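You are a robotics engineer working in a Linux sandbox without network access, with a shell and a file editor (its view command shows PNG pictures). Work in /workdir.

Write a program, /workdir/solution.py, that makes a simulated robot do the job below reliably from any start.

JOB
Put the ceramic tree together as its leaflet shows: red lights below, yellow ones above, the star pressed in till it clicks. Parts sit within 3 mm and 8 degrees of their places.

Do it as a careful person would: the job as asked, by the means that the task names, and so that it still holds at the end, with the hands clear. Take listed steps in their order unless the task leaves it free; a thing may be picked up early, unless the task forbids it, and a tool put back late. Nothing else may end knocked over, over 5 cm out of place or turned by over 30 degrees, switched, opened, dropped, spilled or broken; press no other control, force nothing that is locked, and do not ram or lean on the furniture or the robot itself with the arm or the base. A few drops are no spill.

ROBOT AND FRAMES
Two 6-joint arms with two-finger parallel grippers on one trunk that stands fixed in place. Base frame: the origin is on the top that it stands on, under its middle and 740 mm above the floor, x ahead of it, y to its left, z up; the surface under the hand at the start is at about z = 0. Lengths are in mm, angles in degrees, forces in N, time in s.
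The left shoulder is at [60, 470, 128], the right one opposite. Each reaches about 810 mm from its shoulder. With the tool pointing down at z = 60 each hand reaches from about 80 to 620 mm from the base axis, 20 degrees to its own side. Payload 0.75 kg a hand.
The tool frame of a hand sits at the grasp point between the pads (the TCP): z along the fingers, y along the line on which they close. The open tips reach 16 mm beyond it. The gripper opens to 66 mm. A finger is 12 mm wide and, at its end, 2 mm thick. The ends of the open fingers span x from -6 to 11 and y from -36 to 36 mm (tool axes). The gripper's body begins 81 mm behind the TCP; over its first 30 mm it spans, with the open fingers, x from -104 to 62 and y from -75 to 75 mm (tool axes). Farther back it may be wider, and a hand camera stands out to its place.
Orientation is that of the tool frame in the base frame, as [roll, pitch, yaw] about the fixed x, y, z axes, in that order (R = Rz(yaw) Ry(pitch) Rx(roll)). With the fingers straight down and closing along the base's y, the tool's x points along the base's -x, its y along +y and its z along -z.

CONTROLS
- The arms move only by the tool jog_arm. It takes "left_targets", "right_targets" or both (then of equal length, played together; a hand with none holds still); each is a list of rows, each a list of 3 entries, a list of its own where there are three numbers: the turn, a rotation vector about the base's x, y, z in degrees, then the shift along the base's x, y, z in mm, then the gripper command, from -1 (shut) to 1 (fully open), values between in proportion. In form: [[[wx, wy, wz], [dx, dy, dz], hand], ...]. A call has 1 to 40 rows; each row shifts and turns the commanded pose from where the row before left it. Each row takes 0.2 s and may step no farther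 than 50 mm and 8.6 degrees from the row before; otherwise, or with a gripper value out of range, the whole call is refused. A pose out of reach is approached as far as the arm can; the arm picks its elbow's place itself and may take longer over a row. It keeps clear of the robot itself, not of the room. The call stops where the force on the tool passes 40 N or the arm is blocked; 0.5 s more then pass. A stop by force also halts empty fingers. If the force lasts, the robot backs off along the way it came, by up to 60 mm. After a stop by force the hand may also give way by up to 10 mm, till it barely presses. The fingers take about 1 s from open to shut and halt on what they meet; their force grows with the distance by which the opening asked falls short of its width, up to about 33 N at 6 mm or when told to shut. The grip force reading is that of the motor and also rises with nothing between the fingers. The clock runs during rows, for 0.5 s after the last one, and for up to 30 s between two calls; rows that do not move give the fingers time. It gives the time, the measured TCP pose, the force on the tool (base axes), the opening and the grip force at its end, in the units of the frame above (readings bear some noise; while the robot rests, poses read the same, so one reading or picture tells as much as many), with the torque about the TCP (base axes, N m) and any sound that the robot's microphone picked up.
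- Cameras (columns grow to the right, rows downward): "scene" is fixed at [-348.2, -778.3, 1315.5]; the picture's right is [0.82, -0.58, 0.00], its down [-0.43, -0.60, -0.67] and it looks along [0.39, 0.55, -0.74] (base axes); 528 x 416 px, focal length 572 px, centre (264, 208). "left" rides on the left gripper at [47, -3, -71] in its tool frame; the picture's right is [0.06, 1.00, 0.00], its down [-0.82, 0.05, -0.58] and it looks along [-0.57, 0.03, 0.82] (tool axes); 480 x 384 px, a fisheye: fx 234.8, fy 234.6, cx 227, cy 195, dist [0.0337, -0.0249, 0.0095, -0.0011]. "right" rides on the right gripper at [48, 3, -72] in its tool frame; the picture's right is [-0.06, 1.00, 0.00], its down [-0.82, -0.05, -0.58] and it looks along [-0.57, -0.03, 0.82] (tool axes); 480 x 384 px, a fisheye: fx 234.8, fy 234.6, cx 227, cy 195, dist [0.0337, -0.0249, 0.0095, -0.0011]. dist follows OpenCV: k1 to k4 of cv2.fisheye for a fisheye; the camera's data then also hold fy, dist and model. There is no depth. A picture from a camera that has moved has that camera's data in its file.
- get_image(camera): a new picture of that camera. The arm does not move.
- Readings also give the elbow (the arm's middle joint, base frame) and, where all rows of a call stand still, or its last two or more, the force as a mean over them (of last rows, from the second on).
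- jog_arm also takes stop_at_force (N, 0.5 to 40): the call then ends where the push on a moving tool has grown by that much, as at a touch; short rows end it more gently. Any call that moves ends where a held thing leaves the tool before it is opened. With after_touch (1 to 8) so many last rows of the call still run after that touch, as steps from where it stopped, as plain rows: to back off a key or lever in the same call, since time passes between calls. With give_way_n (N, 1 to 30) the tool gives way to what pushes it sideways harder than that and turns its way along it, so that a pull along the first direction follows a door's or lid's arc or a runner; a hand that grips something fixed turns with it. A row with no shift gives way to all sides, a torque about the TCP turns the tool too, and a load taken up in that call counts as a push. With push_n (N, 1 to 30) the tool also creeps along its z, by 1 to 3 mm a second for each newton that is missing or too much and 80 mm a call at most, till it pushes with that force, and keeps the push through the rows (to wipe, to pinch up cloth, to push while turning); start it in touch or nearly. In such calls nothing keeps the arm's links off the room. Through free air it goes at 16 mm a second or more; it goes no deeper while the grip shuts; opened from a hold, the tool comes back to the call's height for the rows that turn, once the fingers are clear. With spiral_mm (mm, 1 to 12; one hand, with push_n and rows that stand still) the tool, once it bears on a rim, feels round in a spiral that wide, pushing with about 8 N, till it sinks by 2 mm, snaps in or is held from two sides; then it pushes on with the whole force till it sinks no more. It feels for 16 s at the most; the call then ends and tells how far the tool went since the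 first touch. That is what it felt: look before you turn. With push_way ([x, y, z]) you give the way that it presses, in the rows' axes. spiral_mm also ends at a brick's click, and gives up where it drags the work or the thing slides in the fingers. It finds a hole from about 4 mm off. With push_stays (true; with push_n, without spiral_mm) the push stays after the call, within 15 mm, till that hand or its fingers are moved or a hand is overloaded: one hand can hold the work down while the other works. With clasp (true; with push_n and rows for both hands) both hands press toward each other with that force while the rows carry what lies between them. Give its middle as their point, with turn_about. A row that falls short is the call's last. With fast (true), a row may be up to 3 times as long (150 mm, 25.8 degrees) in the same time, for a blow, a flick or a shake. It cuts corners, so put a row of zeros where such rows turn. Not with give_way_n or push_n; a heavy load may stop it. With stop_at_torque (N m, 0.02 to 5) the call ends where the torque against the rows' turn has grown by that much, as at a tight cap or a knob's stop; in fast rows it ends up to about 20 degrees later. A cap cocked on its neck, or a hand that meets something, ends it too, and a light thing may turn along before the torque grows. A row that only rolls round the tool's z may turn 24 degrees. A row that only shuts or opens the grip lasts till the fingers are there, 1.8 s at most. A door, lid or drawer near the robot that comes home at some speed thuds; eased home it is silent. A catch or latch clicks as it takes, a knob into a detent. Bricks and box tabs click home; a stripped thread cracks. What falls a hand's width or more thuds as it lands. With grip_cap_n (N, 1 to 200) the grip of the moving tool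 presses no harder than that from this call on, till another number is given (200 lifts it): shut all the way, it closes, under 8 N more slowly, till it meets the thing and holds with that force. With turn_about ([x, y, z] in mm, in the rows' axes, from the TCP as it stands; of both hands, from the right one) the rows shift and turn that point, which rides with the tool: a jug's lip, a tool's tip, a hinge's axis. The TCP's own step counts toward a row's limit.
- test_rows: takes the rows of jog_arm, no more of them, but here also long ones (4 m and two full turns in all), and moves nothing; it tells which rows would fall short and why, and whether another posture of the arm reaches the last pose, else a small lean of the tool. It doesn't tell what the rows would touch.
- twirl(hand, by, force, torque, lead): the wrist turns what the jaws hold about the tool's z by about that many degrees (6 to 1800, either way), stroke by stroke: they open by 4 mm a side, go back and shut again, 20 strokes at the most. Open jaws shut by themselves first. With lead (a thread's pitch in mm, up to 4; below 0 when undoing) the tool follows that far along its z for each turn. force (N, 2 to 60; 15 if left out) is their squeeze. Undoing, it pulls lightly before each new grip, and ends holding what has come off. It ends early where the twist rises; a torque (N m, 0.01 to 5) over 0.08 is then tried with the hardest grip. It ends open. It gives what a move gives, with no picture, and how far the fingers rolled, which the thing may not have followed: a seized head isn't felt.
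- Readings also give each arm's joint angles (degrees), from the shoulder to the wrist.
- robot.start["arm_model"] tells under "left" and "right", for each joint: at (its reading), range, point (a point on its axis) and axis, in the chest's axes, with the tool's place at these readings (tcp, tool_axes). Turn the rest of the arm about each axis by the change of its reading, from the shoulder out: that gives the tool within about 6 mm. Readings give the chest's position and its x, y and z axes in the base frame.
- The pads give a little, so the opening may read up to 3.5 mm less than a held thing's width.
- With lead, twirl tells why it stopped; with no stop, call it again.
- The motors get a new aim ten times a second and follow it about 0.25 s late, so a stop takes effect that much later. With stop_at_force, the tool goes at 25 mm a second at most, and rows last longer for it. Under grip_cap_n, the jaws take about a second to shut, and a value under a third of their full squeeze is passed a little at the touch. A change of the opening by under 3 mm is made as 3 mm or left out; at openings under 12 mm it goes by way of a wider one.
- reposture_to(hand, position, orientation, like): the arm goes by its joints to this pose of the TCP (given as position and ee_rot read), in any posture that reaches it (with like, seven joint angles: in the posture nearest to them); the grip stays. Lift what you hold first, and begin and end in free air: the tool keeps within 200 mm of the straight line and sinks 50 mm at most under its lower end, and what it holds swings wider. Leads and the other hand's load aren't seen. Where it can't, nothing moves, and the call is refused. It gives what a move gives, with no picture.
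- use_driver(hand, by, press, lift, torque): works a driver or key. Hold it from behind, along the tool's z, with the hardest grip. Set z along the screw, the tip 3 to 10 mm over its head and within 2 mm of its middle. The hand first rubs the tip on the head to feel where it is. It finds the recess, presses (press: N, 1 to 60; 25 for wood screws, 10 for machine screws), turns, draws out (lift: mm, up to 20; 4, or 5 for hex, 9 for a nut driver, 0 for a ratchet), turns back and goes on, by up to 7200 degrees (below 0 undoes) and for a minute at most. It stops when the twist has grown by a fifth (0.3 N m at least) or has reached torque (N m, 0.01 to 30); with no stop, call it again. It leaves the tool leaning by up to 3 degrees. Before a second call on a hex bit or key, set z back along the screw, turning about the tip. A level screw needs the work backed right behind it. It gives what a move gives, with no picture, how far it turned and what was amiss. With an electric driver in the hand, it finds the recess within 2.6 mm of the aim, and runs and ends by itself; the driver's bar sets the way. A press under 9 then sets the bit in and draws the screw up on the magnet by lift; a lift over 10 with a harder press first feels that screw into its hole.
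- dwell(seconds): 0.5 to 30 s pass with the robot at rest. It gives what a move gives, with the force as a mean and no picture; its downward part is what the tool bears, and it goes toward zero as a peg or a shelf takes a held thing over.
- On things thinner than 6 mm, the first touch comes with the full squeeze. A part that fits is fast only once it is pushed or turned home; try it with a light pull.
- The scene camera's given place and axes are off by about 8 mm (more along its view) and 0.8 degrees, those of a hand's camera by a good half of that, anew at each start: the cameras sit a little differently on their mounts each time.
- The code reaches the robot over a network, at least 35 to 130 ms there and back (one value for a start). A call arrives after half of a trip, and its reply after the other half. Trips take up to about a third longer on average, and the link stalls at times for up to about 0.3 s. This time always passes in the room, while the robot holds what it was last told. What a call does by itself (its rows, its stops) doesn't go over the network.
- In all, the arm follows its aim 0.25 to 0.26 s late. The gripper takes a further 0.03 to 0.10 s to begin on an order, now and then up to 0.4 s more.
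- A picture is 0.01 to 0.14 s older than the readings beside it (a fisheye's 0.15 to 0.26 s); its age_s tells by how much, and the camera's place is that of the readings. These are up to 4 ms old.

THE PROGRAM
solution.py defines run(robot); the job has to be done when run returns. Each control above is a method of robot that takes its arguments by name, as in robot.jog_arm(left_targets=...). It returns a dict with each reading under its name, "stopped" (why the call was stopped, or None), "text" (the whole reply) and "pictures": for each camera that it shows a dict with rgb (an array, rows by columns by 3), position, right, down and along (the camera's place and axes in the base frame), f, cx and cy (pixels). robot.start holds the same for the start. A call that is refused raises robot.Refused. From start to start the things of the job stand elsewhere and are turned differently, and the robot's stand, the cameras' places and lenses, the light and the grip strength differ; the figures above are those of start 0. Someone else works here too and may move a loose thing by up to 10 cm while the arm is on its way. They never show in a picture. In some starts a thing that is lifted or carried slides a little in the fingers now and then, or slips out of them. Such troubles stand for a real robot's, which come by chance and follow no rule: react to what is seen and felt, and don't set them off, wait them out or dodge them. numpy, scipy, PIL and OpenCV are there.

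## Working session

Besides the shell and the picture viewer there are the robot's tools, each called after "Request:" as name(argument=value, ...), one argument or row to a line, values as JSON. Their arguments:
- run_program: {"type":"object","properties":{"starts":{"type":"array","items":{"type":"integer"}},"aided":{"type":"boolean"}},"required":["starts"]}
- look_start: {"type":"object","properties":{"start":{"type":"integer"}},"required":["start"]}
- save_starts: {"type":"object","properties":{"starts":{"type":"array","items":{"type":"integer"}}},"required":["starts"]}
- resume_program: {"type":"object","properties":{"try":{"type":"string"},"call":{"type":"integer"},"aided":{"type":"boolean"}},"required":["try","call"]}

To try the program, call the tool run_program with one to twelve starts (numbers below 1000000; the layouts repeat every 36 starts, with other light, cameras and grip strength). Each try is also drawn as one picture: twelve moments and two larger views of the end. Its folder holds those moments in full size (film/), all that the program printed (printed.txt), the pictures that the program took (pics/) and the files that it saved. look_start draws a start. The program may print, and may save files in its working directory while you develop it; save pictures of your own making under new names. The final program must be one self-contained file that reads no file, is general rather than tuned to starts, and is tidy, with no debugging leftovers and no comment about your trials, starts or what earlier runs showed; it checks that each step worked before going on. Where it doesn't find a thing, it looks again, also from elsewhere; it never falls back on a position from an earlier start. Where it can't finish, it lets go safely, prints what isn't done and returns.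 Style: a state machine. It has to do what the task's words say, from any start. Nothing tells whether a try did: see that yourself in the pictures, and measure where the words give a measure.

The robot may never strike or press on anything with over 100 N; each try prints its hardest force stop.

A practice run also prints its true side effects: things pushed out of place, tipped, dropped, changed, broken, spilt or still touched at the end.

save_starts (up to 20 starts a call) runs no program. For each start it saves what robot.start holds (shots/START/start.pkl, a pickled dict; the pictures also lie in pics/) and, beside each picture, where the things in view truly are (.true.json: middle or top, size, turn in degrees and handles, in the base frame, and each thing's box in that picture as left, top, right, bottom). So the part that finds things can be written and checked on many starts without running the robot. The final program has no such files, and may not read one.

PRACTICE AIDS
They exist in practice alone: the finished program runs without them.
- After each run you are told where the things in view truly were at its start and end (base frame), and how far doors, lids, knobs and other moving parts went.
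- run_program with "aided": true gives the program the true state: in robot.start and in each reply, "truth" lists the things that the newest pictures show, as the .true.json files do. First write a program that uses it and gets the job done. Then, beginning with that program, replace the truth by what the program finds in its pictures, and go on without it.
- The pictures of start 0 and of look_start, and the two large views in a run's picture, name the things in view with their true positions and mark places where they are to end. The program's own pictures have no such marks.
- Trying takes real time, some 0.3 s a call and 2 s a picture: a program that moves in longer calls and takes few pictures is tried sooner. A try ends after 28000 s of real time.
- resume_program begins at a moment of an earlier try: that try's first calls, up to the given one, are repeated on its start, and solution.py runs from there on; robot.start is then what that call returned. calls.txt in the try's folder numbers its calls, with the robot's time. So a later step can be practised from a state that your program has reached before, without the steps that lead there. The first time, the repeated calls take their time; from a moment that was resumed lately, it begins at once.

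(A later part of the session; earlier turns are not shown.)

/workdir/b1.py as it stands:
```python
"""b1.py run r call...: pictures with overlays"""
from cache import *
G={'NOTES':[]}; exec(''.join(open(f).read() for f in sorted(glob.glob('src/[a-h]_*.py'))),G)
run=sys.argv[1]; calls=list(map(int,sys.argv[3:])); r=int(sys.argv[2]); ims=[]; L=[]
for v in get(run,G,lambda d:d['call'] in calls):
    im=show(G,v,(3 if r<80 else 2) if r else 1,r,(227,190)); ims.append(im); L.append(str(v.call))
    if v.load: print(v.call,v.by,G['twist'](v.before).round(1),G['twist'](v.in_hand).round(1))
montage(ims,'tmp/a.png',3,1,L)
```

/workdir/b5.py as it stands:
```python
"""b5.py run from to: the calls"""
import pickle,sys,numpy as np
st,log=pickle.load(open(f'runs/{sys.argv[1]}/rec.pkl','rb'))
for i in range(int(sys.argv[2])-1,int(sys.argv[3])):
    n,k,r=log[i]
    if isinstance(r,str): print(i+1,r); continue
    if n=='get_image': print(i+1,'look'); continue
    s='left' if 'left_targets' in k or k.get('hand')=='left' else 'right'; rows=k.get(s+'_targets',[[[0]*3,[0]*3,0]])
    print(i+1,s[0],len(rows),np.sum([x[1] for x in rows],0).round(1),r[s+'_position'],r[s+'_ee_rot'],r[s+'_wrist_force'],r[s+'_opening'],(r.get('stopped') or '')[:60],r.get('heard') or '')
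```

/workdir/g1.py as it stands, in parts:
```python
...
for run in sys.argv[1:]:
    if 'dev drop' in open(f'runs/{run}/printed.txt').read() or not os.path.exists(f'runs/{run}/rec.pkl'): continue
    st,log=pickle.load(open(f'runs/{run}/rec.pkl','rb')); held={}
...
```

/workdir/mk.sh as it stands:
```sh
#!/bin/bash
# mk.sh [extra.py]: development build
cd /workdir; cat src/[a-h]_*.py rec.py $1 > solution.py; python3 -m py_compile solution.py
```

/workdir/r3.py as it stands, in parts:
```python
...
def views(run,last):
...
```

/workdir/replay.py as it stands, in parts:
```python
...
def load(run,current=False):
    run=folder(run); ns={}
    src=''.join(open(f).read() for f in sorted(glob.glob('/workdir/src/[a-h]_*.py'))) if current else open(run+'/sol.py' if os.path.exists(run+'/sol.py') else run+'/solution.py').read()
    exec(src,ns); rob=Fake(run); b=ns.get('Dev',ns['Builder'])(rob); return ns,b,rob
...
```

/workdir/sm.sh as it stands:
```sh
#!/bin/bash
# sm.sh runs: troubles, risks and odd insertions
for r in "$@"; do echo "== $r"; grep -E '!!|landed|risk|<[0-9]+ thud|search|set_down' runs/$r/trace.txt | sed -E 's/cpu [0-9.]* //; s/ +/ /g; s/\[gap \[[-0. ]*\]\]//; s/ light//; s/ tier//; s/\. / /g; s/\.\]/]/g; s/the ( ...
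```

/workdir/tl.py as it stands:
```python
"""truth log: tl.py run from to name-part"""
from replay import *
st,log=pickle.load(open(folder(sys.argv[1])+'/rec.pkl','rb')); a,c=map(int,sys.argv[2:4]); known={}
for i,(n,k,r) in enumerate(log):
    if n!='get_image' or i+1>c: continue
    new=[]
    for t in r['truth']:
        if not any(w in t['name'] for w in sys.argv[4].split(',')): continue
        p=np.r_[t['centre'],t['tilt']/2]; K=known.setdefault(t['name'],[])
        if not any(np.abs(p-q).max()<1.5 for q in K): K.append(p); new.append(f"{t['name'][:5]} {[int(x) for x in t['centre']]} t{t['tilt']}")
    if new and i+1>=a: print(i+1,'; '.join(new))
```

Request:
run_program(
  starts=[35,24,7,18],
  aided=true,
)

```text
start 35: the program ran to its end; ended at 491 s after 262 calls; force stops 0; side effects: none; picture: runs/033_start35/film.png
truly, at the start (base frame, mm): tree base middle [297.0, 126.0, 26.0], turned -101.0 degrees; large tree tier middle [264.0, 351.0, 33.0], turned 56.0 degrees; red peg light middle [252.0, 8.0, 19.0], turned -87.0 degrees; red peg light middle [399.0, 141.0, 19.0], turned -33.0 degrees; red peg light middle [414.0, 41.0, 19.0], turned 67.0 degrees; red peg light middle [427.0, -229.0, 19.0], turned -93.0 degrees; medium tree tier middle [464.0, -110.0, 31.0], turned 89.0 degrees; yellow peg light middle [379.0, -263.0, 19.0], turned -37.0 degrees; yellow peg light middle [166.0, -212.0, 19.0], turned 94.0 degrees; yellow peg light middle [446.0, 177.0, 19.0], turned 104.0 degrees; yellow peg light middle [166.0, -136.0, 19.0], turned -156.0 degrees; small tree tier middle [464.0, 268.0, 30.0], turned 153.0 degrees; star middle [351.0, -133.0, 6.0], turned 134.0 degrees; peg block middle [290.0, -125.0,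 8.0], turned -90.0 degrees; long brown ray middle [379.0, -366.0, 14.0], turned 90.0 degrees; long brown ray middle [286.0, -366.0, 14.0], turned 88.0 degrees
truly, at the end (base frame, mm): tree base middle [297.0, 126.0, 26.0], turned -101.0 degrees; large tree tier middle [297.0, 125.0, 69.0], turned -12.0 degrees; red peg light middle [252.0, 8.0, 19.0], turned -87.0 degrees; red peg light middle [144.0, -36.0, 19.0], turned -37.0 degrees; red peg light middle [414.0, 41.0, 19.0], turned 67.0 degrees; red peg light middle [427.0, -229.0, 19.0], turned -93.0 degrees; medium tree tier middle [297.0, 126.0, 117.0], turned 169.0 degrees; yellow peg light middle [379.0, -263.0, 19.0], turned -37.0 degrees; yellow peg light middle [166.0, -212.0, 19.0], turned 94.0 degrees; yellow peg light middle [446.0, 177.0, 19.0], turned 104.0 degrees; yellow peg light middle [166.0, -136.0, 19.0], turned -156.0 degrees; small tree tier middle [297.0, 126.0, 162.0], turned 79.0 degrees; star middle [351.0, -133.0, 6.0], turned 134.0 degrees; short teal ray middle [332.0, -380.0, 14.0], turned 88.0 degrees; long brown ray middle [286.0, -366.0, 14.0], turned 88.0 degrees; clock back middle [366.0, -630.0, 28.0], turned -90.0 degrees
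medium tier: dev drop cost 0.1
the medium tier has slipped out of the fingers
small tier: dev drop cost 0.1
the small tier has slipped out of the fingers
The tree is put together.

start 24: the program ran to its end; ended at 516 s after 243 calls; force stops 0; side effects: none; picture: runs/033_start24/film.png
truly, at the start (base frame, mm): tree base middle [313.0, 174.0, 26.0], turned -114.0 degrees; large tree tier middle [372.0, 428.0, 33.0], turned 21.0 degrees; red peg light middle [433.0, 89.0, 19.0], turned -2.0 degrees; red peg light middle [155.0, 86.0, 19.0], turned -177.0 degrees; red peg light middle [390.0, -168.0, 19.0], turned -79.0 degrees; red peg light middle [387.0, -234.0, 19.0], turned 51.0 degrees; medium tree tier middle [455.0, -42.0, 31.0], turned -33.0 degrees; yellow peg light middle [496.0, 129.0, 19.0], turned -5.0 degrees; yellow peg light middle [162.0, 6.0, 19.0], turned -131.0 degrees; yellow peg light middle [185.0, 64.0, 19.0], turned 61.0 degrees; small tree tier middle [489.0, 233.0, 30.0], turned 24.0 degrees; star middle [108.0, 24.0, 6.0], turned -18.0 degrees; peg block middle [290.0, -125.0, 8.0], turned -90.0 degrees; long brown ray middle [379.0, -366.0, 14.0], turned 90.0 degrees; long brown ray middle [286.0, -366.0, 14.0], turned 88.0 degrees; short teal ray middle [332.0, -380.0, 14.0], turned 88.0 degrees
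truly, at the end (base frame, mm): tree base middle [313.0, 174.0, 26.0], turned -114.0 degrees; large tree tier middle [313.0, 174.0, 69.0], turned -24.0 degrees; red peg light middle [433.0, 89.0, 19.0], turned -2.0 degrees; red peg light middle [155.0, 86.0, 19.0], turned -177.0 degrees; red peg light middle [390.0, -168.0, 19.0], turned -79.0 degrees; red peg light middle [387.0, -234.0, 19.0], turned 51.0 degrees; medium tree tier middle [313.0, 174.0, 117.0], turned -115.0 degrees; yellow peg light middle [496.0, 129.0, 19.0], turned -5.0 degrees; small tree tier middle [313.0, 175.0, 162.0], turned -25.0 degrees; star middle [108.0, 24.0, 6.0], turned -18.0 degrees; short teal ray middle [332.0, -380.0, 14.0], turned 88.0 degrees; long brown ray middle [286.0, -366.0, 14.0], turned 88.0 degrees; clock back middle [366.0, -630.0, 28.0], turned -90.0 degrees; long brown ray middle [379.0, -366.0, 14.0], turned 90.0 degrees; short teal ray middle [426.0, -380.0, 14.0], turned 90.0 degrees; ray rest middle [400.0, -375.0, 5.0], turned -90.0 degrees
medium tier: dev drop cost 0.2
the medium tier has slipped out of the fingers
medium tier: it has swung in the fingers
medium tier: it has swung in the fingers
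small tier: dev drop cost 0.4
the small tier has slipped out of the fingers
The tree is put together.

start 7: the program ran to its end; ended at 461 s after 217 calls; force stops 0; side effects: none; picture: runs/033_start7/film.png
truly, at the start (base frame, mm): tree base middle [203.0, 213.0, 26.0], turned -131.0 degrees; large tree tier middle [258.0, 484.0, 33.0], turned 126.0 degrees; red peg light middle [352.0, -211.0, 19.0], turned 28.0 degrees; red peg light middle [522.0, 69.0, 19.0], turned -16.0 degrees; red peg light middle [130.0, 24.0, 19.0], turned -44.0 degrees; red peg light middle [197.0, -224.0, 19.0], turned 140.0 degrees; medium tree tier middle [460.0, -54.0, 31.0], turned -61.0 degrees; yellow peg light middle [469.0, 131.0, 19.0], turned -94.0 degrees; yellow peg light middle [401.0, 134.0, 19.0], turned -1.0 degrees; yellow peg light middle [324.0, 89.0, 19.0], turned 122.0 degrees; yellow peg light middle [185.0, 38.0, 19.0], turned 89.0 degrees; small tree tier middle [477.0, 276.0, 30.0], turned -170.0 degrees; star middle [341.0, 149.0, 6.0], turned 95.0 degrees; peg block middle [290.0, -75.0, 8.0], turned -90.0 degrees; long brown ray middle [379.0, -316.0, 14.0], turned 90.0 degrees; long brown ray middle [285.0, -316.0, 14.0], turned 88.0 degrees
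truly, at the end (base frame, mm): large tree tier middle [203.0, 213.0, 69.0], turned 49.0 degrees; red peg light middle [352.0, -211.0, 19.0], turned 28.0 degrees; red peg light middle [522.0, 69.0, 19.0], turned -16.0 degrees; red peg light middle [130.0, 24.0, 19.0], turned -44.0 degrees; red peg light middle [197.0, -224.0, 19.0], turned 140.0 degrees; medium tree tier middle [204.0, 214.0, 117.0], turned 49.0 degrees; yellow peg light middle [469.0, 131.0, 19.0], turned -94.0 degrees; yellow peg light middle [401.0, 134.0, 19.0], turned -1.0 degrees; yellow peg light middle [324.0, 89.0, 19.0], turned 122.0 degrees; yellow peg light middle [185.0, 38.0, 19.0], turned 89.0 degrees; small tree tier middle [204.0, 214.0, 162.0], turned 139.0 degrees; star middle [341.0, 149.0, 6.0], turned 95.0 degrees; clock back middle [365.0, -580.0, 28.0], turned -90.0 degrees; short teal ray middle [332.0, -330.0, 14.0], turned 88.0 degrees; long brown ray middle [285.0, -316.0, 14.0], turned 88.0 degrees; long brown ray middle [379.0, -316.0, 14.0], turned 90.0 degrees
medium tier: dev drop cost 0.2
the medium tier has slipped out of the fingers
small tier: dev drop cost 0.0
the small tier has slipped out of the fingers
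The tree is put together.

start 18: the program ran to its end; ended at 510 s after 241 calls; force stops 0; side effects: none; picture: runs/033_start18/film.png
truly, at the start (base frame, mm): tree base middle [245.0, 282.0, 26.0], turned 126.0 degrees; large tree tier middle [244.0, 608.0, 33.0], turned -82.0 degrees; red peg light middle [186.0, 60.0, 19.0], turned -132.0 degrees; red peg light middle [423.0, 332.0, 19.0], turned -68.0 degrees; red peg light middle [499.0, 4.0, 19.0], turned 53.0 degrees; medium tree tier middle [453.0, 132.0, 31.0], turned 13.0 degrees; yellow peg light middle [379.0, 407.0, 19.0], turned -151.0 degrees; yellow peg light middle [390.0, -20.0, 19.0], turned 102.0 degrees; yellow peg light middle [374.0, 273.0, 19.0], turned -178.0 degrees; small tree tier middle [475.0, 417.0, 30.0], turned -76.0 degrees; star middle [170.0, 134.0, 6.0], turned -95.0 degrees; clock back middle [365.0, -430.0, 28.0], turned -90.0 degrees; clock dial middle [445.0, -665.0, 7.0], turned -115.0 degrees; clock leaflet middle [674.0, -460.0, 133.0], turned -90.0 degrees; short teal ray middle [426.0, -180.0, 14.0], turned 90.0 degrees; short teal ray middle [332.0, -180.0, 14.0], turned 88.0 degrees
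truly, at the end (base frame, mm): large tree tier middle [245.0, 283.0, 69.0], turned 125.0 degrees; red peg light middle [186.0, 60.0, 19.0], turned -132.0 degrees; red peg light middle [423.0, 332.0, 19.0], turned -68.0 degrees; red peg light middle [499.0, 4.0, 19.0], turned 53.0 degrees; medium tree tier middle [246.0, 283.0, 117.0], turned 35.0 degrees; yellow peg light middle [379.0, 407.0, 19.0], turned -151.0 degrees; yellow peg light middle [221.0, -82.0, 19.0], turned 131.0 degrees; yellow peg light middle [390.0, -20.0, 19.0], turned 102.0 degrees; yellow peg light middle [374.0, 273.0, 19.0], turned -178.0 degrees; small tree tier middle [246.0, 284.0, 162.0], turned 125.0 degrees; star middle [170.0, 134.0, 6.0], turned -95.0 degrees; clock back middle [365.0, -430.0, 28.0], turned -90.0 degrees; clock dial middle [445.0, -665.0, 7.0], turned -115.0 degrees; short teal ray middle [332.0, -180.0, 14.0], turned 88.0 degrees; long brown ray middle [285.0, -166.0, 14.0], turned 88.0 degrees; clock leaflet middle [674.0, -460.0, 133.0], turned -90.0 degrees
medium tier: dev drop cost 0.1
the medium tier has slipped out of the fingers
medium tier: the medium tier is not where it was
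medium tier: the medium tier is not where it was
medium tier: the medium tier is not where it was
medium tier: the medium tier is not where it was
small tier: dev drop cost 0.1
the small tier has slipped out of the fingers
The tree is put together.
```

```bash
cd /workdir && ./mk.sh && ls runs/033_start18 runs/033_start18/film | head -30
```

```text
runs/033_start18:
calls.txt
film
film.png
pics
printed.txt
rec.pkl
solution.py
trace.txt
views.pkl

runs/033_start18/film:
00_0s.png
01_32s.png
02_69s.png
03_98s.png
04_127s.png
05_154s.png
06_198s.png
07_234s.png
08_299s.png
09_354s.png
10_449s.png
11_510s.png
```

Request:
run_program(
  starts=[108,109,110,111,112,113,114,115,116],
  aided=true,
)

```text
start 108: the program ran to its end; ended at 980 s after 553 calls; force stops 0; side effects: none; picture: runs/034_start108/film.png
truly, at the start (base frame, mm): tree base middle [267.0, 178.0, 26.0], turned -175.0 degrees; large tree tier middle [236.0, 376.0, 33.0], turned 165.0 degrees; red peg light middle [445.0, -100.0, 19.0], turned -40.0 degrees; red peg light middle [415.0, 118.0, 19.0], turned 44.0 degrees; red peg light middle [453.0, 125.0, 19.0], turned -145.0 degrees; red peg light middle [360.0, -64.0, 19.0], turned 163.0 degrees; medium tree tier middle [487.0, 23.0, 31.0], turned -89.0 degrees; yellow peg light middle [198.0, 6.0, 19.0], turned 15.0 degrees; yellow peg light middle [369.0, 158.0, 19.0], turned 91.0 degrees; yellow peg light middle [354.0, -98.0, 19.0], turned -176.0 degrees; yellow peg light middle [384.0, 18.0, 19.0], turned 27.0 degrees; small tree tier middle [487.0, 228.0, 30.0], turned 27.0 degrees; star middle [223.0, -173.0, 6.0], turned -113.0 degrees; peg block middle [290.0, -25.0, 8.0], turned -90.0 degrees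; long brown ray middle [286.0, -266.0, 14.0], turned 88.0 degrees; short teal ray middle [332.0, -280.0, 14.0], turned 88.0 degrees
truly, at the end (base frame, mm): tree base middle [267.0, 178.0, 26.0], turned -175.0 degrees; large tree tier middle [268.0, 178.0, 69.0], turned 94.0 degrees; red peg light middle [261.0, 257.0, 72.0], turned -63.0 degrees; red peg light middle [189.0, 172.0, 72.0], turned -13.0 degrees; red peg light middle [274.0, 99.0, 72.0], turned -156.0 degrees; red peg light middle [347.0, 184.0, 72.0], turned 59.0 degrees; medium tree tier middle [268.0, 177.0, 117.0], turned -176.0 degrees; yellow peg light middle [308.0, 142.0, 122.0], turned -178.0 degrees; yellow peg light middle [303.0, 217.0, 122.0], turned 131.0 degrees; yellow peg light middle [228.0, 213.0, 122.0], turned -172.0 degrees; yellow peg light middle [233.0, 138.0, 122.0], turned -37.0 degrees; small tree tier middle [268.0, 177.0, 162.0], turned 4.0 degrees; star middle [268.0, 177.0, 211.0], turned -176.0 degrees; clock back middle [365.0, -530.0, 28.0], turned -90.0 degrees; short teal ray middle [332.0, -280.0, 14.0], turned 88.0 degrees; long brown ray middle [286.0, -266.0, 14.0], turned 88.0 degrees
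The tree is put together.

start 109: the program ran to its end; ended at 999 s after 561 calls; force stops 0; side effects: none; picture: runs/034_start109/film.png
truly, at the start (base frame, mm): tree base middle [211.0, 205.0, 26.0], turned -63.0 degrees; large tree tier middle [284.0, 463.0, 33.0], turned 115.0 degrees; red peg light middle [221.0, 39.0, 19.0], turned 14.0 degrees; red peg light middle [222.0, -32.0, 19.0], turned -149.0 degrees; red peg light middle [511.0, 194.0, 19.0], turned -45.0 degrees; red peg light middle [301.0, -159.0, 19.0], turned -166.0 degrees; medium tree tier middle [436.0, 23.0, 31.0], turned -8.0 degrees; yellow peg light middle [171.0, 27.0, 19.0], turned -13.0 degrees; yellow peg light middle [330.0, 134.0, 19.0], turned 48.0 degrees; yellow peg light middle [444.0, 154.0, 19.0], turned 66.0 degrees; yellow peg light middle [368.0, 144.0, 19.0], turned 156.0 degrees; small tree tier middle [424.0, 243.0, 30.0], turned -48.0 degrees; star middle [168.0, -167.0, 6.0], turned -1.0 degrees; peg block middle [290.0, -25.0, 8.0], turned -90.0 degrees; long brown ray middle [379.0, -266.0, 14.0], turned 90.0 degrees; long brown ray middle [285.0, -266.0, 14.0], turned 88.0 degrees
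truly, at the end (base frame, mm): large tree tier middle [212.0, 206.0, 69.0], turned -63.0 degrees; red peg light middle [282.0, 242.0, 72.0], turned -111.0 degrees; red peg light middle [141.0, 170.0, 72.0], turned 164.0 degrees; red peg light middle [248.0, 135.0, 72.0], turned -85.0 degrees; medium tree tier middle [211.0, 206.0, 117.0], turned -62.0 degrees; yellow peg light middle [161.0, 222.0, 122.0], turned 161.0 degrees; yellow peg light middle [196.0, 155.0, 122.0], turned -52.0 degrees; yellow peg light middle [261.0, 190.0, 122.0], turned 170.0 degrees; yellow peg light middle [227.0, 257.0, 122.0], turned -132.0 degrees; small tree tier middle [211.0, 206.0, 162.0], turned -62.0 degrees; star middle [211.0, 206.0, 211.0], turned -153.0 degrees; clock back middle [365.0, -530.0, 28.0], turned -90.0 degrees; short teal ray middle [332.0, -280.0, 14.0], turned 88.0 degrees; long brown ray middle [285.0, -266.0, 14.0], turned 88.0 degrees; long brown ray middle [379.0, -266.0, 14.0], turned 90.0 degrees; short teal ray middle [426.0, -280.0, 14.0], turned 90.0 degrees
medium tier: the medium tier is not where it was
The tree is put together.

start 110: the program ran to its end; ended at 952 s after 559 calls; force stops 0; side effects: none; picture: runs/034_start110/film.png
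truly, at the start (base frame, mm): tree base middle [314.0, 270.0, 26.0], turned -89.0 degrees; large tree tier middle [449.0, 541.0, 33.0], turned -18.0 degrees; red peg light middle [382.0, 115.0, 19.0], turned 108.0 degrees; red peg light middle [209.0, -141.0, 19.0], turned -156.0 degrees; red peg light middle [467.0, 257.0, 19.0], turned -150.0 degrees; red peg light middle [203.0, 231.0, 19.0], turned -174.0 degrees; medium tree tier middle [499.0, 149.0, 31.0], turned -91.0 degrees; yellow peg light middle [375.0, -3.0, 19.0], turned 147.0 degrees; yellow peg light middle [213.0, -47.0, 19.0], turned 173.0 degrees; yellow peg light middle [298.0, 386.0, 19.0], turned -10.0 degrees; yellow peg light middle [214.0, 81.0, 19.0], turned 46.0 degrees; small tree tier middle [476.0, 329.0, 30.0], turned -76.0 degrees; star middle [486.0, 15.0, 6.0], turned -49.0 degrees; peg block middle [290.0, 25.0, 8.0], turned -90.0 degrees; long brown ray middle [379.0, -216.0, 14.0], turned 90.0 degrees; long brown ray middle [286.0, -216.0, 14.0], turned 88.0 degrees
truly, at the end (base frame, mm): large tree tier middle [314.0, 271.0, 69.0], turned 1.0 degrees; red peg light middle [316.0, 192.0, 72.0], turned -173.0 degrees; red peg light middle [313.0, 350.0, 72.0], turned 162.0 degrees; red peg light middle [235.0, 268.0, 72.0], turned 155.0 degrees; medium tree tier middle [314.0, 271.0, 117.0], turned 92.0 degrees; yellow peg light middle [278.0, 232.0, 122.0], turned -60.0 degrees; yellow peg light middle [350.0, 310.0, 122.0], turned 39.0 degrees; yellow peg light middle [275.0, 307.0, 122.0], turned 37.0 degrees; yellow peg light middle [353.0, 235.0, 122.0], turned 133.0 degrees; small tree tier middle [313.0, 271.0, 162.0], turned -88.0 degrees; star middle [313.0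, 271.0, 211.0], turned 91.0 degrees; clock back middle [365.0, -480.0, 28.0], turned -90.0 degrees; clock dial middle [445.0, -715.0, 7.0], turned -115.0 degrees; short teal ray middle [332.0, -230.0, 14.0], turned 88.0 degrees; long brown ray middle [286.0, -216.0, 14.0], turned 88.0 degrees; long brown ray middle [379.0, -216.0, 14.0], turned 90.0 degrees
large tier: the right arm is still stretched
while backing off: the right arm stopped: stopped in row 6 (right hand): the arm was blocked; the commanded pose is now the measured one
yellow light: cannot tell how it lies in the fingers
The tree is put together.

start 111: the program ran to its end; ended at 1120 s after 625 calls; force stops 0; side effects: none; picture: runs/034_start111/film.png
truly, at the start (base frame, mm): tree base middle [241.0, 138.0, 26.0], turned -95.0 degrees; large tree tier middle [298.0, 428.0, 33.0], turned 170.0 degrees; red peg light middle [272.0, 33.0, 19.0], turned -42.0 degrees; red peg light middle [163.0, -92.0, 19.0], turned -92.0 degrees; red peg light middle [356.0, 135.0, 19.0], turned -20.0 degrees; medium tree tier middle [435.0, -100.0, 31.0], turned 14.0 degrees; yellow peg light middle [214.0, -97.0, 19.0], turned 35.0 degrees; yellow peg light middle [411.0, 33.0, 19.0], turned 76.0 degrees; yellow peg light middle [348.0, 185.0, 19.0], turned 94.0 degrees; yellow peg light middle [213.0, 42.0, 19.0], turned -49.0 degrees; small tree tier middle [463.0, 230.0, 30.0], turned 172.0 degrees; star middle [185.0, -167.0, 6.0], turned -116.0 degrees; peg block middle [290.0, -125.0, 8.0], turned -90.0 degrees; long brown ray middle [379.0, -366.0, 14.0], turned 90.0 degrees; long brown ray middle [286.0, -366.0, 14.0], turned 88.0 degrees; short teal ray middle [332.0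, -380.0, 14.0], turned 88.0 degrees
truly, at the end (base frame, mm): tree base middle [241.0, 137.0, 26.0], turned -95.0 degrees; large tree tier middle [240.0, 137.0, 69.0], turned 85.0 degrees; red peg light middle [162.0, 144.0, 72.0], turned -108.0 degrees; red peg light middle [248.0, 215.0, 72.0], turned -159.0 degrees; red peg light middle [319.0, 129.0, 72.0], turned -39.0 degrees; medium tree tier middle [240.0, 136.0, 117.0], turned 175.0 degrees; yellow peg light middle [206.0, 177.0, 122.0], turned 10.0 degrees; yellow peg light middle [281.0, 170.0, 122.0], turned 104.0 degrees; yellow peg light middle [199.0, 103.0, 122.0], turned -57.0 degrees; small tree tier middle [240.0, 136.0, 162.0], turned 174.0 degrees; star middle [240.0, 136.0, 211.0], turned 175.0 degrees; short teal ray middle [332.0, -380.0, 14.0], turned 88.0 degrees; long brown ray middle [286.0, -366.0, 14.0], turned 88.0 degrees; clock back middle [366.0, -630.0, 28.0], turned -90.0 degrees; long brown ray middle [379.0, -366.0, 14.0], turned 90.0 degrees; short teal ray middle [426.0, -380.0, 14.0], turned 90.0 degrees
medium tier: it came to rest 11 mm above its seat
medium tier: it came to rest 7 mm above its seat
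medium tier: its place is out of reach
star: it has swung in the fingers
The tree is put together.

start 112: the program ran to its end; ended at 1057 s after 593 calls; force stops 0; side effects: none; picture: runs/034_start112/film.png
truly, at the start (base frame, mm): tree base middle [191.0, 209.0, 26.0], turned -17.0 degrees; large tree tier middle [274.0, 418.0, 33.0], turned -86.0 degrees; red peg light middle [393.0, 131.0, 19.0], turned 60.0 degrees; red peg light middle [333.0, 104.0, 19.0], turned -134.0 degrees; red peg light middle [173.0, 15.0, 19.0], turned 135.0 degrees; red peg light middle [489.0, 92.0, 19.0], turned 118.0 degrees; medium tree tier middle [377.0, 4.0, 31.0], turned -103.0 degrees; yellow peg light middle [487.0, 223.0, 19.0], turned -156.0 degrees; yellow peg light middle [115.0, -19.0, 19.0], turned -90.0 degrees; yellow peg light middle [328.0, -193.0, 19.0], turned -14.0 degrees; yellow peg light middle [325.0, -129.0, 19.0], turned -70.0 degrees; small tree tier middle [378.0, 228.0, 30.0], turned -20.0 degrees; star middle [439.0, -151.0, 6.0], turned -4.0 degrees; peg block middle [240.0, -75.0, 8.0], turned -90.0 degrees; tree leaflet middle [624.0, 130.0, 133.0], turned -90.0 degrees; long brown ray middle [329.0, -316.0, 14.0], turned 90.0 degrees
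truly, at the end (base frame, mm): large tree tier middle [190.0, 209.0, 69.0], turned 163.0 degrees; red peg light middle [115.0, 232.0, 72.0], turned -137.0 degrees; red peg light middle [266.0, 185.0, 72.0], turned 101.0 degrees; red peg light middle [214.0, 284.0, 72.0], turned 42.0 degrees; red peg light middle [167.0, 133.0, 72.0], turned -141.0 degrees; medium tree tier middle [190.0, 209.0, 117.0], turned -17.0 degrees; yellow peg light middle [237.0, 234.0, 122.0], turned -2.0 degrees; yellow peg light middle [143.0, 185.0, 122.0], turned 135.0 degrees; yellow peg light middle [166.0, 257.0, 122.0], turned -80.0 degrees; yellow peg light middle [214.0, 162.0, 122.0], turned -129.0 degrees; small tree tier middle [190.0, 210.0, 162.0], turned -107.0 degrees; star middle [190.0, 210.0, 211.0], turned 163.0 degrees; clock back middle [316.0, -580.0, 28.0], turned -90.0 degrees; short teal ray middle [282.0, -330.0, 14.0], turned 88.0 degrees; long brown ray middle [329.0, -316.0, 14.0], turned 90.0 degrees; short teal ray middle [376.0, -330.0, 14.0], turned 90.0 degrees
red light: the red light is not where it was
The tree is put together.

start 113: the program ran to its end; ended at 971 s after 563 calls; force stops 0; side effects: none; picture: runs/034_start113/film.png
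truly, at the start (base frame, mm): tree base middle [236.0, 128.0, 26.0], turned -80.0 degrees; large tree tier middle [260.0, 372.0, 33.0], turned 83.0 degrees; red peg light middle [375.0, 58.0, 19.0], turned 177.0 degrees; red peg light middle [110.0, 99.0, 19.0], turned -173.0 degrees; red peg light middle [81.0, -45.0, 19.0], turned -134.0 degrees; red peg light middle [223.0, -7.0, 19.0], turned -120.0 degrees; medium tree tier middle [329.0, -155.0, 31.0], turned -98.0 degrees; yellow peg light middle [280.0, 29.0, 19.0], turned -81.0 degrees; yellow peg light middle [119.0, 7.0, 19.0], turned -107.0 degrees; yellow peg light middle [432.0, -47.0, 19.0], turned -21.0 degrees; yellow peg light middle [316.0, -8.0, 19.0], turned 155.0 degrees; small tree tier middle [390.0, 202.0, 30.0], turned -73.0 degrees; star middle [377.0, 0.0, 6.0], turned 97.0 degrees; peg block middle [190.0, -125.0, 8.0], turned -90.0 degrees; tree leaflet middle [574.0, 80.0, 133.0], turned -90.0 degrees; long brown ray middle [373.0, -366.0, 14.0], turned 92.0 degrees
truly, at the end (base frame, mm): tree base middle [236.0, 127.0, 26.0], turned -80.0 degrees; large tree tier middle [236.0, 127.0, 69.0], turned 8.0 degrees; red peg light middle [247.0, 49.0, 72.0], turned -178.0 degrees; red peg light middle [314.0, 139.0, 72.0], turned 17.0 degrees; red peg light middle [158.0, 116.0, 72.0], turned 55.0 degrees; red peg light middle [224.0, 206.0, 72.0], turned 128.0 degrees; medium tree tier middle [236.0, 127.0, 117.0], turned 8.0 degrees; yellow peg light middle [268.0, 169.0, 122.0], turned -148.0 degrees; yellow peg light middle [278.0, 95.0, 122.0], turned 144.0 degrees; yellow peg light middle [194.0, 158.0, 122.0], turned -29.0 degrees; yellow peg light middle [204.0, 85.0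, 122.0], turned 175.0 degrees; small tree tier middle [237.0, 127.0, 162.0], turned -82.0 degrees; star middle [237.0, 127.0, 211.0], turned 97.0 degrees; short teal ray middle [326.0, -380.0, 14.0], turned 90.0 degrees; long brown ray middle [279.0, -366.0, 14.0], turned 90.0 degrees; short teal ray middle [232.0, -380.0, 14.0], turned 88.0 degrees
The tree is put together.

start 114: the program ran to its end; ended at 872 s after 519 calls; force stops 0; side effects: none; picture: runs/034_start114/film.png
truly, at the start (base frame, mm): tree base middle [270.0, 264.0, 26.0], turned 175.0 degrees; large tree tier middle [280.0, 537.0, 33.0], turned -79.0 degrees; red peg light middle [336.0, 138.0, 19.0], turned 106.0 degrees; red peg light middle [155.0, 146.0, 19.0], turned -142.0 degrees; red peg light middle [324.0, 15.0, 19.0], turned -110.0 degrees; red peg light middle [457.0, 16.0, 19.0], turned 152.0 degrees; medium tree tier middle [434.0, 115.0, 31.0], turned -102.0 degrees; yellow peg light middle [129.0, 315.0, 19.0], turned -142.0 degrees; yellow peg light middle [336.0, -67.0, 19.0], turned 69.0 degrees; small tree tier middle [450.0, 400.0, 30.0], turned 85.0 degrees; star middle [30.0, 99.0, 6.0], turned 116.0 degrees; clock back middle [315.0, -480.0, 28.0], turned -90.0 degrees; clock leaflet middle [624.0, -510.0, 133.0], turned -90.0 degrees; short teal ray middle [376.0, -230.0, 14.0], turned 90.0 degrees; short teal ray middle [470.0, -230.0, 14.0], turned 92.0 degrees; long brown ray middle [423.0, -216.0, 14.0], turned 92.0 degrees
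truly, at the end (base frame, mm): large tree tier middle [271.0, 264.0, 69.0], turned 174.0 degrees; red peg light middle [279.0, 342.0, 72.0], turned 38.0 degrees; red peg light middle [349.0, 256.0, 72.0], turned -161.0 degrees; red peg light middle [192.0, 272.0, 72.0], turned -141.0 degrees; medium tree tier middle [270.0, 264.0, 117.0], turned -6.0 degrees; yellow peg light middle [237.0, 305.0, 122.0], turned -159.0 degrees; yellow peg light middle [312.0, 297.0, 122.0], turned 17.0 degrees; yellow peg light middle [230.0, 230.0, 122.0], turned -126.0 degrees; small tree tier middle [270.0, 264.0, 162.0], turned -6.0 degrees; star middle [270.0, 264.0, 211.0], turned 84.0 degrees; clock back middle [315.0, -480.0, 28.0], turned -90.0 degrees; clock dial middle [395.0, -715.0, 7.0], turned -115.0 degrees; clock leaflet middle [624.0, -510.0, 133.0], turned -90.0 degrees; short teal ray middle [282.0, -230.0, 14.0], turned 88.0 degrees; short teal ray middle [376.0, -230.0, 14.0], turned 90.0 degrees; long brown ray middle [329.0, -216.0, 14.0], turned 90.0 degrees
The tree is put together.

start 115: the program ran to its end; ended at 884 s after 511 calls; force stops 0; side effects: none; picture: runs/034_start115/film.png
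truly, at the start (base frame, mm): tree base middle [203.0, 213.0, 26.0], turned -131.0 degrees; large tree tier middle [258.0, 484.0, 33.0], turned 126.0 degrees; red peg light middle [352.0, -211.0, 19.0], turned 28.0 degrees; red peg light middle [522.0, 69.0, 19.0], turned -16.0 degrees; red peg light middle [130.0, 24.0, 19.0], turned -44.0 degrees; red peg light middle [197.0, -224.0, 19.0], turned 140.0 degrees; medium tree tier middle [460.0, -54.0, 31.0], turned -61.0 degrees; yellow peg light middle [401.0, 134.0, 19.0], turned -1.0 degrees; yellow peg light middle [324.0, 89.0, 19.0], turned 122.0 degrees; yellow peg light middle [185.0, 38.0, 19.0], turned 89.0 degrees; small tree tier middle [477.0, 276.0, 30.0], turned -170.0 degrees; star middle [341.0, 149.0, 6.0], turned 95.0 degrees; peg block middle [290.0, -75.0, 8.0], turned -90.0 degrees; long brown ray middle [379.0, -316.0, 14.0], turned 90.0 degrees; long brown ray middle [285.0, -316.0, 14.0], turned 88.0 degrees; short teal ray middle [332.0, -330.0, 14.0], turned 88.0 degrees
truly, at the end (base frame, mm): tree base middle [203.0, 212.0, 26.0], turned -131.0 degrees; large tree tier middle [204.0, 213.0, 69.0], turned 49.0 degrees; red peg light middle [153.0, 152.0, 72.0], turned 134.0 degrees; red peg light middle [255.0, 273.0, 72.0], turned -173.0 degrees; red peg light middle [264.0, 161.0, 72.0], turned 29.0 degrees; medium tree tier middle [204.0, 213.0, 117.0], turned -130.0 degrees; yellow peg light middle [199.0, 266.0, 122.0], turned -178.0 degrees; yellow peg light middle [257.0, 218.0, 122.0], turned 5.0 degrees; yellow peg light middle [151.0, 208.0, 122.0], turned 67.0 degrees; yellow peg light middle [208.0, 161.0, 122.0], turned 79.0 degrees; small tree tier middle [204.0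, 213.0, 162.0], turned -130.0 degrees; star middle [204.0, 213.0, 211.0], turned -40.0 degrees; clock back middle [365.0, -580.0, 28.0], turned -90.0 degrees; short teal ray middle [332.0, -330.0, 14.0], turned 88.0 degrees; long brown ray middle [285.0, -316.0, 14.0], turned 88.0 degrees; long brown ray middle [379.0, -316.0, 14.0], turned 90.0 degrees
The tree is put together.

start 116: the program ran to its end; ended at 1179 s after 656 calls; force stops 0; side effects: none; picture: runs/034_start116/film.png
truly, at the start (base frame, mm): tree base middle [380.0, 145.0, 26.0], turned -86.0 degrees; large tree tier middle [396.0, 434.0, 33.0], turned -166.0 degrees; red peg light middle [542.0, 137.0, 19.0], turned -81.0 degrees; red peg light middle [218.0, -112.0, 19.0], turned -124.0 degrees; red peg light middle [181.0, -36.0, 19.0], turned 132.0 degrees; red peg light middle [387.0, -154.0, 19.0], turned 86.0 degrees; medium tree tier middle [431.0, -17.0, 31.0], turned 178.0 degrees; yellow peg light middle [213.0, 191.0, 19.0], turned 15.0 degrees; yellow peg light middle [221.0, -191.0, 19.0], turned 65.0 degrees; yellow peg light middle [212.0, 105.0, 19.0], turned -166.0 degrees; yellow peg light middle [502.0, 87.0, 19.0], turned -26.0 degrees; small tree tier middle [507.0, 225.0, 30.0], turned -99.0 degrees; star middle [483.0, -156.0, 6.0], turned 3.0 degrees; peg block middle [290.0, -75.0, 8.0], turned -90.0 degrees; long brown ray middle [286.0, -316.0, 14.0], turned 88.0 degrees; short teal ray middle [332.0, -330.0, 14.0], turned 88.0 degrees
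truly, at the end (base frame, mm): tree base middle [380.0, 145.0, 26.0], turned -86.0 degrees; large tree tier middle [380.0, 145.0, 69.0], turned 94.0 degrees; red peg light middle [459.0, 151.0, 72.0], turned 105.0 degrees; red peg light middle [302.0, 140.0, 72.0], turned -74.0 degrees; red peg light middle [385.0, 66.0, 72.0], turned -145.0 degrees; red peg light middle [375.0, 224.0, 72.0], turned 33.0 degrees; medium tree tier middle [380.0, 146.0, 117.0], turned -175.0 degrees; yellow peg light middle [340.0, 180.0, 122.0], turned -53.0 degrees; yellow peg light middle [346.0, 106.0, 122.0], turned 113.0 degrees; yellow peg light middle [414.0, 186.0, 122.0], turned 24.0 degrees; yellow peg light middle [421.0, 111.0, 122.0], turned 50.0 degrees; small tree tier middle [380.0, 146.0, 162.0], turned -85.0 degrees; star middle [380.0, 146.0, 211.0], turned 5.0 degrees; clock back middle [366.0, -580.0, 28.0], turned -90.0 degrees; short teal ray middle [332.0, -330.0, 14.0], turned 88.0 degrees; long brown ray middle [286.0, -316.0, 14.0], turned 88.0 degrees
star: it has swung in the fingers
star: the right arm stopped: stopped in row 4 (right hand): the held thing left the tool; the commanded pose is now the measured one
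the star has slipped out of the fingers
star: it has not stayed in its socket
star: it has swung in the fingers
The tree is put together.
```

```bash
cd /workdir && export OMP_NUM_THREADS=1 OPENBLAS_NUM_THREADS=1 && cat > g5.py <<'E'
"""g5.py runs: seated parts according to the truth of the last pictures (aided)"""
import pickle,sys,numpy as np
Z={'large tree tier':69,'medium tree tier':117,'small tree tier':162,'red peg light':72,'yellow peg light':122,'star':211}
for run in sys.argv[1:]:
    st,log=pickle.load(open(f'runs/{run}/rec.pkl','rb')); T=[r['truth'] for n,k,r in log if n=='get_image' and r.get('truth')]; seen={}; age={}
    c=next(np.array(t['centre']) for ts in T[::-1] for t in ts if t['name']=='large tree tier')
    for i,ts in enumerate(T[::-1]):
        for t in ts:
            if t['name'] in Z and abs(t['centre'][2]-Z[t['name']])<1.5 and t['tilt']<6:
                L=seen.setdefault(t['name'],[])
                if all(np.linalg.norm(np.subtract(t['centre'],o))>20 for o in L): L.append(t['centre']); age[t['name']]=i
    print(run,' '.join(f'{n[:3]}{len(seen.get(n,[]))}(age {age.get(n)})' for n in Z))
E
python3 g5.py $(ls runs | grep ^034); ./sm.sh 034_start110 034_start111 034_start116 034_start109 034_start112; python3 b5.py 034_start110 1 6; python3 - <<'E'
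import pickle
st,log=pickle.load(open('runs/034_start110/rec.pkl','rb')); print(st['right_joint angles'],st['left_joint angles'],st['right_position'])
for n,k,r in log[:5]: print(n,{a:b for a,b in k.items() if 'targets' not in a},r['right_joint angles'] if not isinstance(r,str) else r)
E
```

```text
034_start108 lar1(age 0) med1(age 0) sma1(age 0) red4(age 0) yel4(age 0) sta1(age 0)
034_start109 lar1(age 0) med1(age 0) sma1(age 0) red4(age 2) yel4(age 0) sta1(age 0)
034_start110 lar1(age 0) med1(age 0) sma1(age 0) red4(age 1) yel4(age 2) sta1(age 0)
034_start111 lar1(age 0) med1(age 0) sma1(age 0) red4(age 0) yel4(age 0) sta1(age 0)
034_start112 lar1(age 0) med1(age 0) sma1(age 0) red4(age 2) yel4(age 0) sta1(age 0)
034_start113 lar1(age 0) med1(age 0) sma1(age 0) red4(age 0) yel4(age 0) sta1(age 0)
034_start114 lar1(age 0) med1(age 0) sma1(age 0) red4(age 0) yel4(age 0) sta1(age 0)
034_start115 lar1(age 0) med1(age 0) sma1(age 0) red4(age 0) yel4(age 0) sta1(age 0)
034_start116 lar1(age 0) med1(age 0) sma1(age 0) red4(age 0) yel4(age 0) sta1(age 0)
== 034_start110
 1 survey large right cost 0.0 at [345 -38 221] !! the right arm is still stretched
 301 grasp yellow left cost 5.6 at [207 -47 75] !! cannot tell how it lies in the fingers
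 315 set_down yellow left cost 5.6 at [145 -35 77] 
 495 set_down star right cost 7.3 at [122 -90 61] 
1.0:1.4/-0.3 1.0:1.4/0.8 1.0:1.4/-0.3 0.4:1.0/1.0 1.0:1.4/1.0 0.8:1.3/1.3 1.0:1.4/0.3 1.0:1.4/1.6 0.5:1.7/1.7 
== 034_start111
 55 set_down large left cost 6.5 at [142 -39 73] 
 269 stack medium right cost 0.7 at [245 133 198] !! it came to rest 11 mm above its seat
 286 stack medium right cost 0.7 at [245 132 201] !! it came to rest 7 mm above its seat
 291 stack medium right cost 0.7 at [364 -58 137] !! its place is out of reach
 307 set_down medium right cost 0.7 at [ 479 -196 113] 
 493 insert yellow left cost 3.1 at [210 180 181] [risk 12] [in 1.3 0.3] [in 3.5 0.2] [in 8.0 -0.3] [slope 1.1 range 1.4 seen 1.3]
 565 insert star right cost 0.9 at [244 123 284] !! it has swung in the fingers
1.0:1.3/1.3 0.6:1.2/0.4 0.6:1.2/0.7 1.0:1.3/1.3 1.0:1.4/1.7 1.4:1.5/1.6 1.1:1.4/1.4 1.1:1.4/1.3 0.4:1.6/2.5 
== 034_start116
 408 grasp yellow left cost 10.7 at [503 83 68] [risk 17]
 422 set_down yellow left cost 10.7 at [137 156 72] 
 534 insert star right cost 1.3 at [383 130 277] !! it has swung in the fingers
 536 insert star right cost 1.3 at [379 128 263] <536 thud> !! row 4 (right hand): the held thing l
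 547 check star right cost 1.3 at [338 69 259] [share 0.04] !! it has not stayed in its socket
 569 set_down star left cost 36.2 at [116 157 66] !! it has swung in the fingers
 583 set_down star left cost 36.2 at [119 150 65] 
0.4:1.0/0.8 0.6:1.2/0.6 1.5:1.5/0.9 1.1:1.4/1.4 1.1:1.4/1.6 1.1:1.4/1.2 1.1:1.4/1.0 0.4:1.0/1.7 0.5:1.8/2.0 
== 034_start109
 238 grasp medium left cost 0.1 at [431 15 110] !! the medium tier is not where it was
 390 insert yellow left cost 3.2 at [155 218 183] [risk 55] [in 1.1 0.5] [in 4.1 0.4] [in 6.2 0.5] [slope 1.1 range 1.4 seen 1.4]
 393 inspect yellow left cost 3.3 at [318 110 85] [risk 56]
0.4:1.0/1.3 1.6:1.5/-0.4 1.2:1.4/1.3 0.4:1.0/1.5 1.2:1.4/0.8 1.1:1.4/1.6 1.1:1.4/1.4 1.2:1.4/2.0 0.7:2.0/2.2 
== 034_start112
 114 grasp red left cost 6.4 at [412 131 67] !! the red light is not where it was
 232 insert red left cost 3.0 at [112 234 132] [risk 43] [in 1.1 -0.3] [in 5.3 -0.4] [in 5.8 -0.4] [slope 1.2 range 1.4 seen 1.0]
 235 review red left cost 3.0 at [120 179 184] [risk 17]
 383 set_down yellow right cost 11.2 at [358 1 70] 
1.2:1.4/0.9 0.4:1.1/1.5 1.2:1.4/1.1 1.2:1.4/1.0 1.5:1.5/0.8 1.1:1.4/1.5 0.4:1.1/1.5 1.1:1.4/1.6 0.5:1.7/2.2 
1 r 1 [0 0 0] [345.4, -37.6, 220.7] [-177.6, -1.8, -179.7] [3.6, 4.8, 4.1] 66.0  
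2 r 6 [-17.7 -26.7 -22.9] [348.8, -32.9, 178.9] [-173.8, -4.2, -180.0] [0.2, 1.5, 0.8] 66.0 stopped in row 6 (right hand): the arm was blocked; the comm 
3 r 1 [0 0 0] [304.0, -99.6, 184.5] [-172.3, -5.3, 179.9] [0.3, 1.0, -1.3] 66.0  
4 r 29 [  -5.5 -400.3  125.2] [301.6, -499.2, 320.7] [178.3, 8.2, -179.9] [3.2, 0.1, 2.8] 66.0  
5 l 12 [ -40.1 -147.   -50.3] [280.1, 170.6, 287.9] [179.4, 8.1, 179.8] [-0.7, 1.1, 2.0] 66.0  
6 look
[56.5, 52.1, 0.0, 10.5, 0.1, 119.8, 56.3] [30.6, -6.9, 0.0, 76.8, 0.0, 110.8, 30.5] [352.9, -26.4, 204.0]
reposture_to {'hand': 'right', 'position': [308.72269131619754, -93.30703186034492, 223.91019900924186], 'like': [56.5, 20.63353856915382, 0.0, 62.508165398645865, 0.1, 99.24333909561692, 56.3], 'orientation': [-178.0, -1.3000000000000083, -179.7]} [56.5, 54.5, 0.0, 1.9, 0.2, 126.6, 56.3]
jog_arm {} [56.5, 59.2, 0.0, 1.6, 0.1, 126.7, 56.3]
reposture_to {'hand': 'right', 'position': [304.6992289451119, -99.64670023577425, 198.89999999999992], 'like': [56.5, 22.514519611082864, 0.0, 64.6698783500885, 0.1, 100.29936376572556, 56.3], 'orientation': [-173.80000000000004, -4.199999999999993, -180.0]} [56.6, 23.9, 0.0, 65.4, 0.2, 100.0, 56.3]
jog_arm {} [-9.4, -24.3, 0.0, 96.4, 3.1, 100.2, -9.0]
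jog_arm {} [-9.4, -24.4, 0.0, 96.5, 3.1, 100.2, -9.0]
```

```bash
cd /workdir && export OMP_NUM_THREADS=1 OPENBLAS_NUM_THREADS=1 && python3 - <<'E'
import pickle
st,log=pickle.load(open('runs/034_start110/rec.pkl','rb'))
for i in (0,2): print(log[i][2]['text'][:330].replace('\n',' | '), log[i][2]['clock'])
E
cat f4.py; python3 tl.py 034_start111 240 300 medium large | cut -c1-200 | tail -22; python3 b5.py 034_start111 262 269 | cut -c1-120; python3 b1.py 034_start111 0 $(python3 - <<'E'
import pickle
print(*[d['call'] for d in pickle.load(open('runs/034_start111/views.pkl','rb'))['views'] if 245<d['call']<290][:6])
E
)
```

```text
clock: 1.8 | left_position: [320.9, 316.3, 336.1] | left_ee_rot: [179.6, -0.5, -180.0] | left_wrist_force: [2.6, -1.4, 1.3] | left_moment: [-0.01, 0.13, -0.04] | left_opening: 66.0 | left_finger_force: 0.1 | left_joint angles: [30.6, -6.9, 0.0, 76.8, -0.1, 110.7, 30.5] | left_elbow: [79.9, 458.0, 433.0] | right_position: [345.4, -37.6, 220.7] | rig 1.8
clock: 6.2 | left_position: [320.8, 316.2, 335.8] | left_ee_rot: [179.6, -0.5, -180.0] | left_wrist_force: [1.5, -0.5, 0.7] | left_moment: [0.03, 0.08, 0.01] | left_opening: 66.0 | left_finger_force: 0.1 | left_joint angles: [30.6, -6.9, 0.0, 76.9, -0.1, 110.7, 30.5] | left_elbow: [79.9, 458.0, 433.0] | right_position: [304.0, -99.6, 184.5] | right 6.2
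"""f4.py runs: aiming error of tiers at the hover"""
from cache import *
G=globals(); NOTES=[]; exec(''.join(open(f).read() for f in sorted(glob.glob('src/[a-h]_*.py'))),G)
E=[]
for run in sys.argv[1:]:
  st,log=pickle.load(open(folder(run)+'/rec.pkl','rb')); out=[]
  for v in get(run,G,lambda d:d['by']=='stack'):
    c=[p for s,p,m in v.parts if s is v.step.carrier][0]; p=v.tool@v.in_hand; t=true_of(v,v.load,0); tc=None
    for n,k,r in log[:v.call]:
        if n=='get_image': tc=next((x for x in r['truth'] if x['name']==NAMES[v.step.carrier.name]),tc)
    if t and tc:
        e=(np.array(t['centre'])-tc['centre'])[:2]-(carry(p,(0,0,v.load.height/2))-c[:3,3])[:2]; E.append(length(e)); out.append(f'{v.load.name[0]} {length(e):.1f}')
  print(run[-11:],*out,end=' | ')
print('\nrms',np.sqrt(np.mean(np.square(E))))
255 mediu [436, -101, 70] t0
257 mediu [142, -46, 87] t30
259 mediu [241, 136, 152] t1
272 mediu [128, -16, 95] t15
274 mediu [367, -71, 108] t29
276 mediu [241, 134, 156] t0
289 mediu [130, -18, 96] t14
291 mediu [367, -72, 104] t24
295 mediu [468, -202, 73] t4
262 r 2 [ 1.   0.3 -2.5] [244.7, 127.6, 169.5] [-179.4, 28.3, -93.4] [1.9, 5.0, -0.2] 33.5  
263 r 2 [-0.2  0.4 -3.3] [245.1, 128.5, 167.0] [-179.3, 28.5, -93.3] [4.8, 11.6, 1.3] 33.5  
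264 r 2 [-0.5 -0.5  1.2] [245.0, 128.4, 167.1] [-179.3, 28.5, -93.3] [5.2, 10.6, 0.0] 33.5  
265 r 2 [ 0.1  0.1 -3.4] [245.0, 128.3, 164.2] [-179.3, 28.5, -93.3] [4.0, 11.1, 1.0] 33.5  
266 r 2 [ 0.2  0.1 -4.1] [245.1, 128.7, 160.1] [-179.4, 28.6, -93.3] [5.2, 13.5, 1.6] 33.5  
267 r 2 [ 0.8 -0.3 -3.9] [244.8, 128.5, 159.6] [-179.3, 29.0, -93.4] [4.5, 12.4, 1.8] 33.5  
268 r 2 [0.  0.  3.6] [244.5, 127.7, 159.4] [-179.4, 28.8, -93.4] [1.0, 3.8, -1.9] 33.5  
269 r 5 [ 0.8  1.5 21.2] [245.5, 127.3, 194.4] [-179.0, 29.1, -93.7] [-3.3, -10.2, -5.5] 33.5  
255 grasp [  31.4   -0.1   57.9  110.9 -110.1  -30. ] [  31.    -0.4   57.9  110.5 -110.3  -30. ]
257 locate [  31.    -0.4   57.9  110.5 -110.3  -30. ] [  31.    -0.4   57.9  110.5 -110.3  -30. ]
259 stack [  31.    -0.4   57.9  110.5 -110.3  -30. ] [  31.    -0.4   57.9  110.5 -110.3  -30. ]
272 locate [  31.    -0.4   57.9  110.5 -110.3  -30. ] [  31.    -0.4   57.9  110.5 -110.3  -30. ]
274 locate [  31.    -0.4   57.9  110.5 -110.3  -30. ] [  31.    -0.4   57.9  110.5 -110.3  -30. ]
276 stack [  31.    -0.4   57.9  110.5 -110.3  -30. ] [  31.    -0.4   57.9  110.5 -110.3  -30. ]
```

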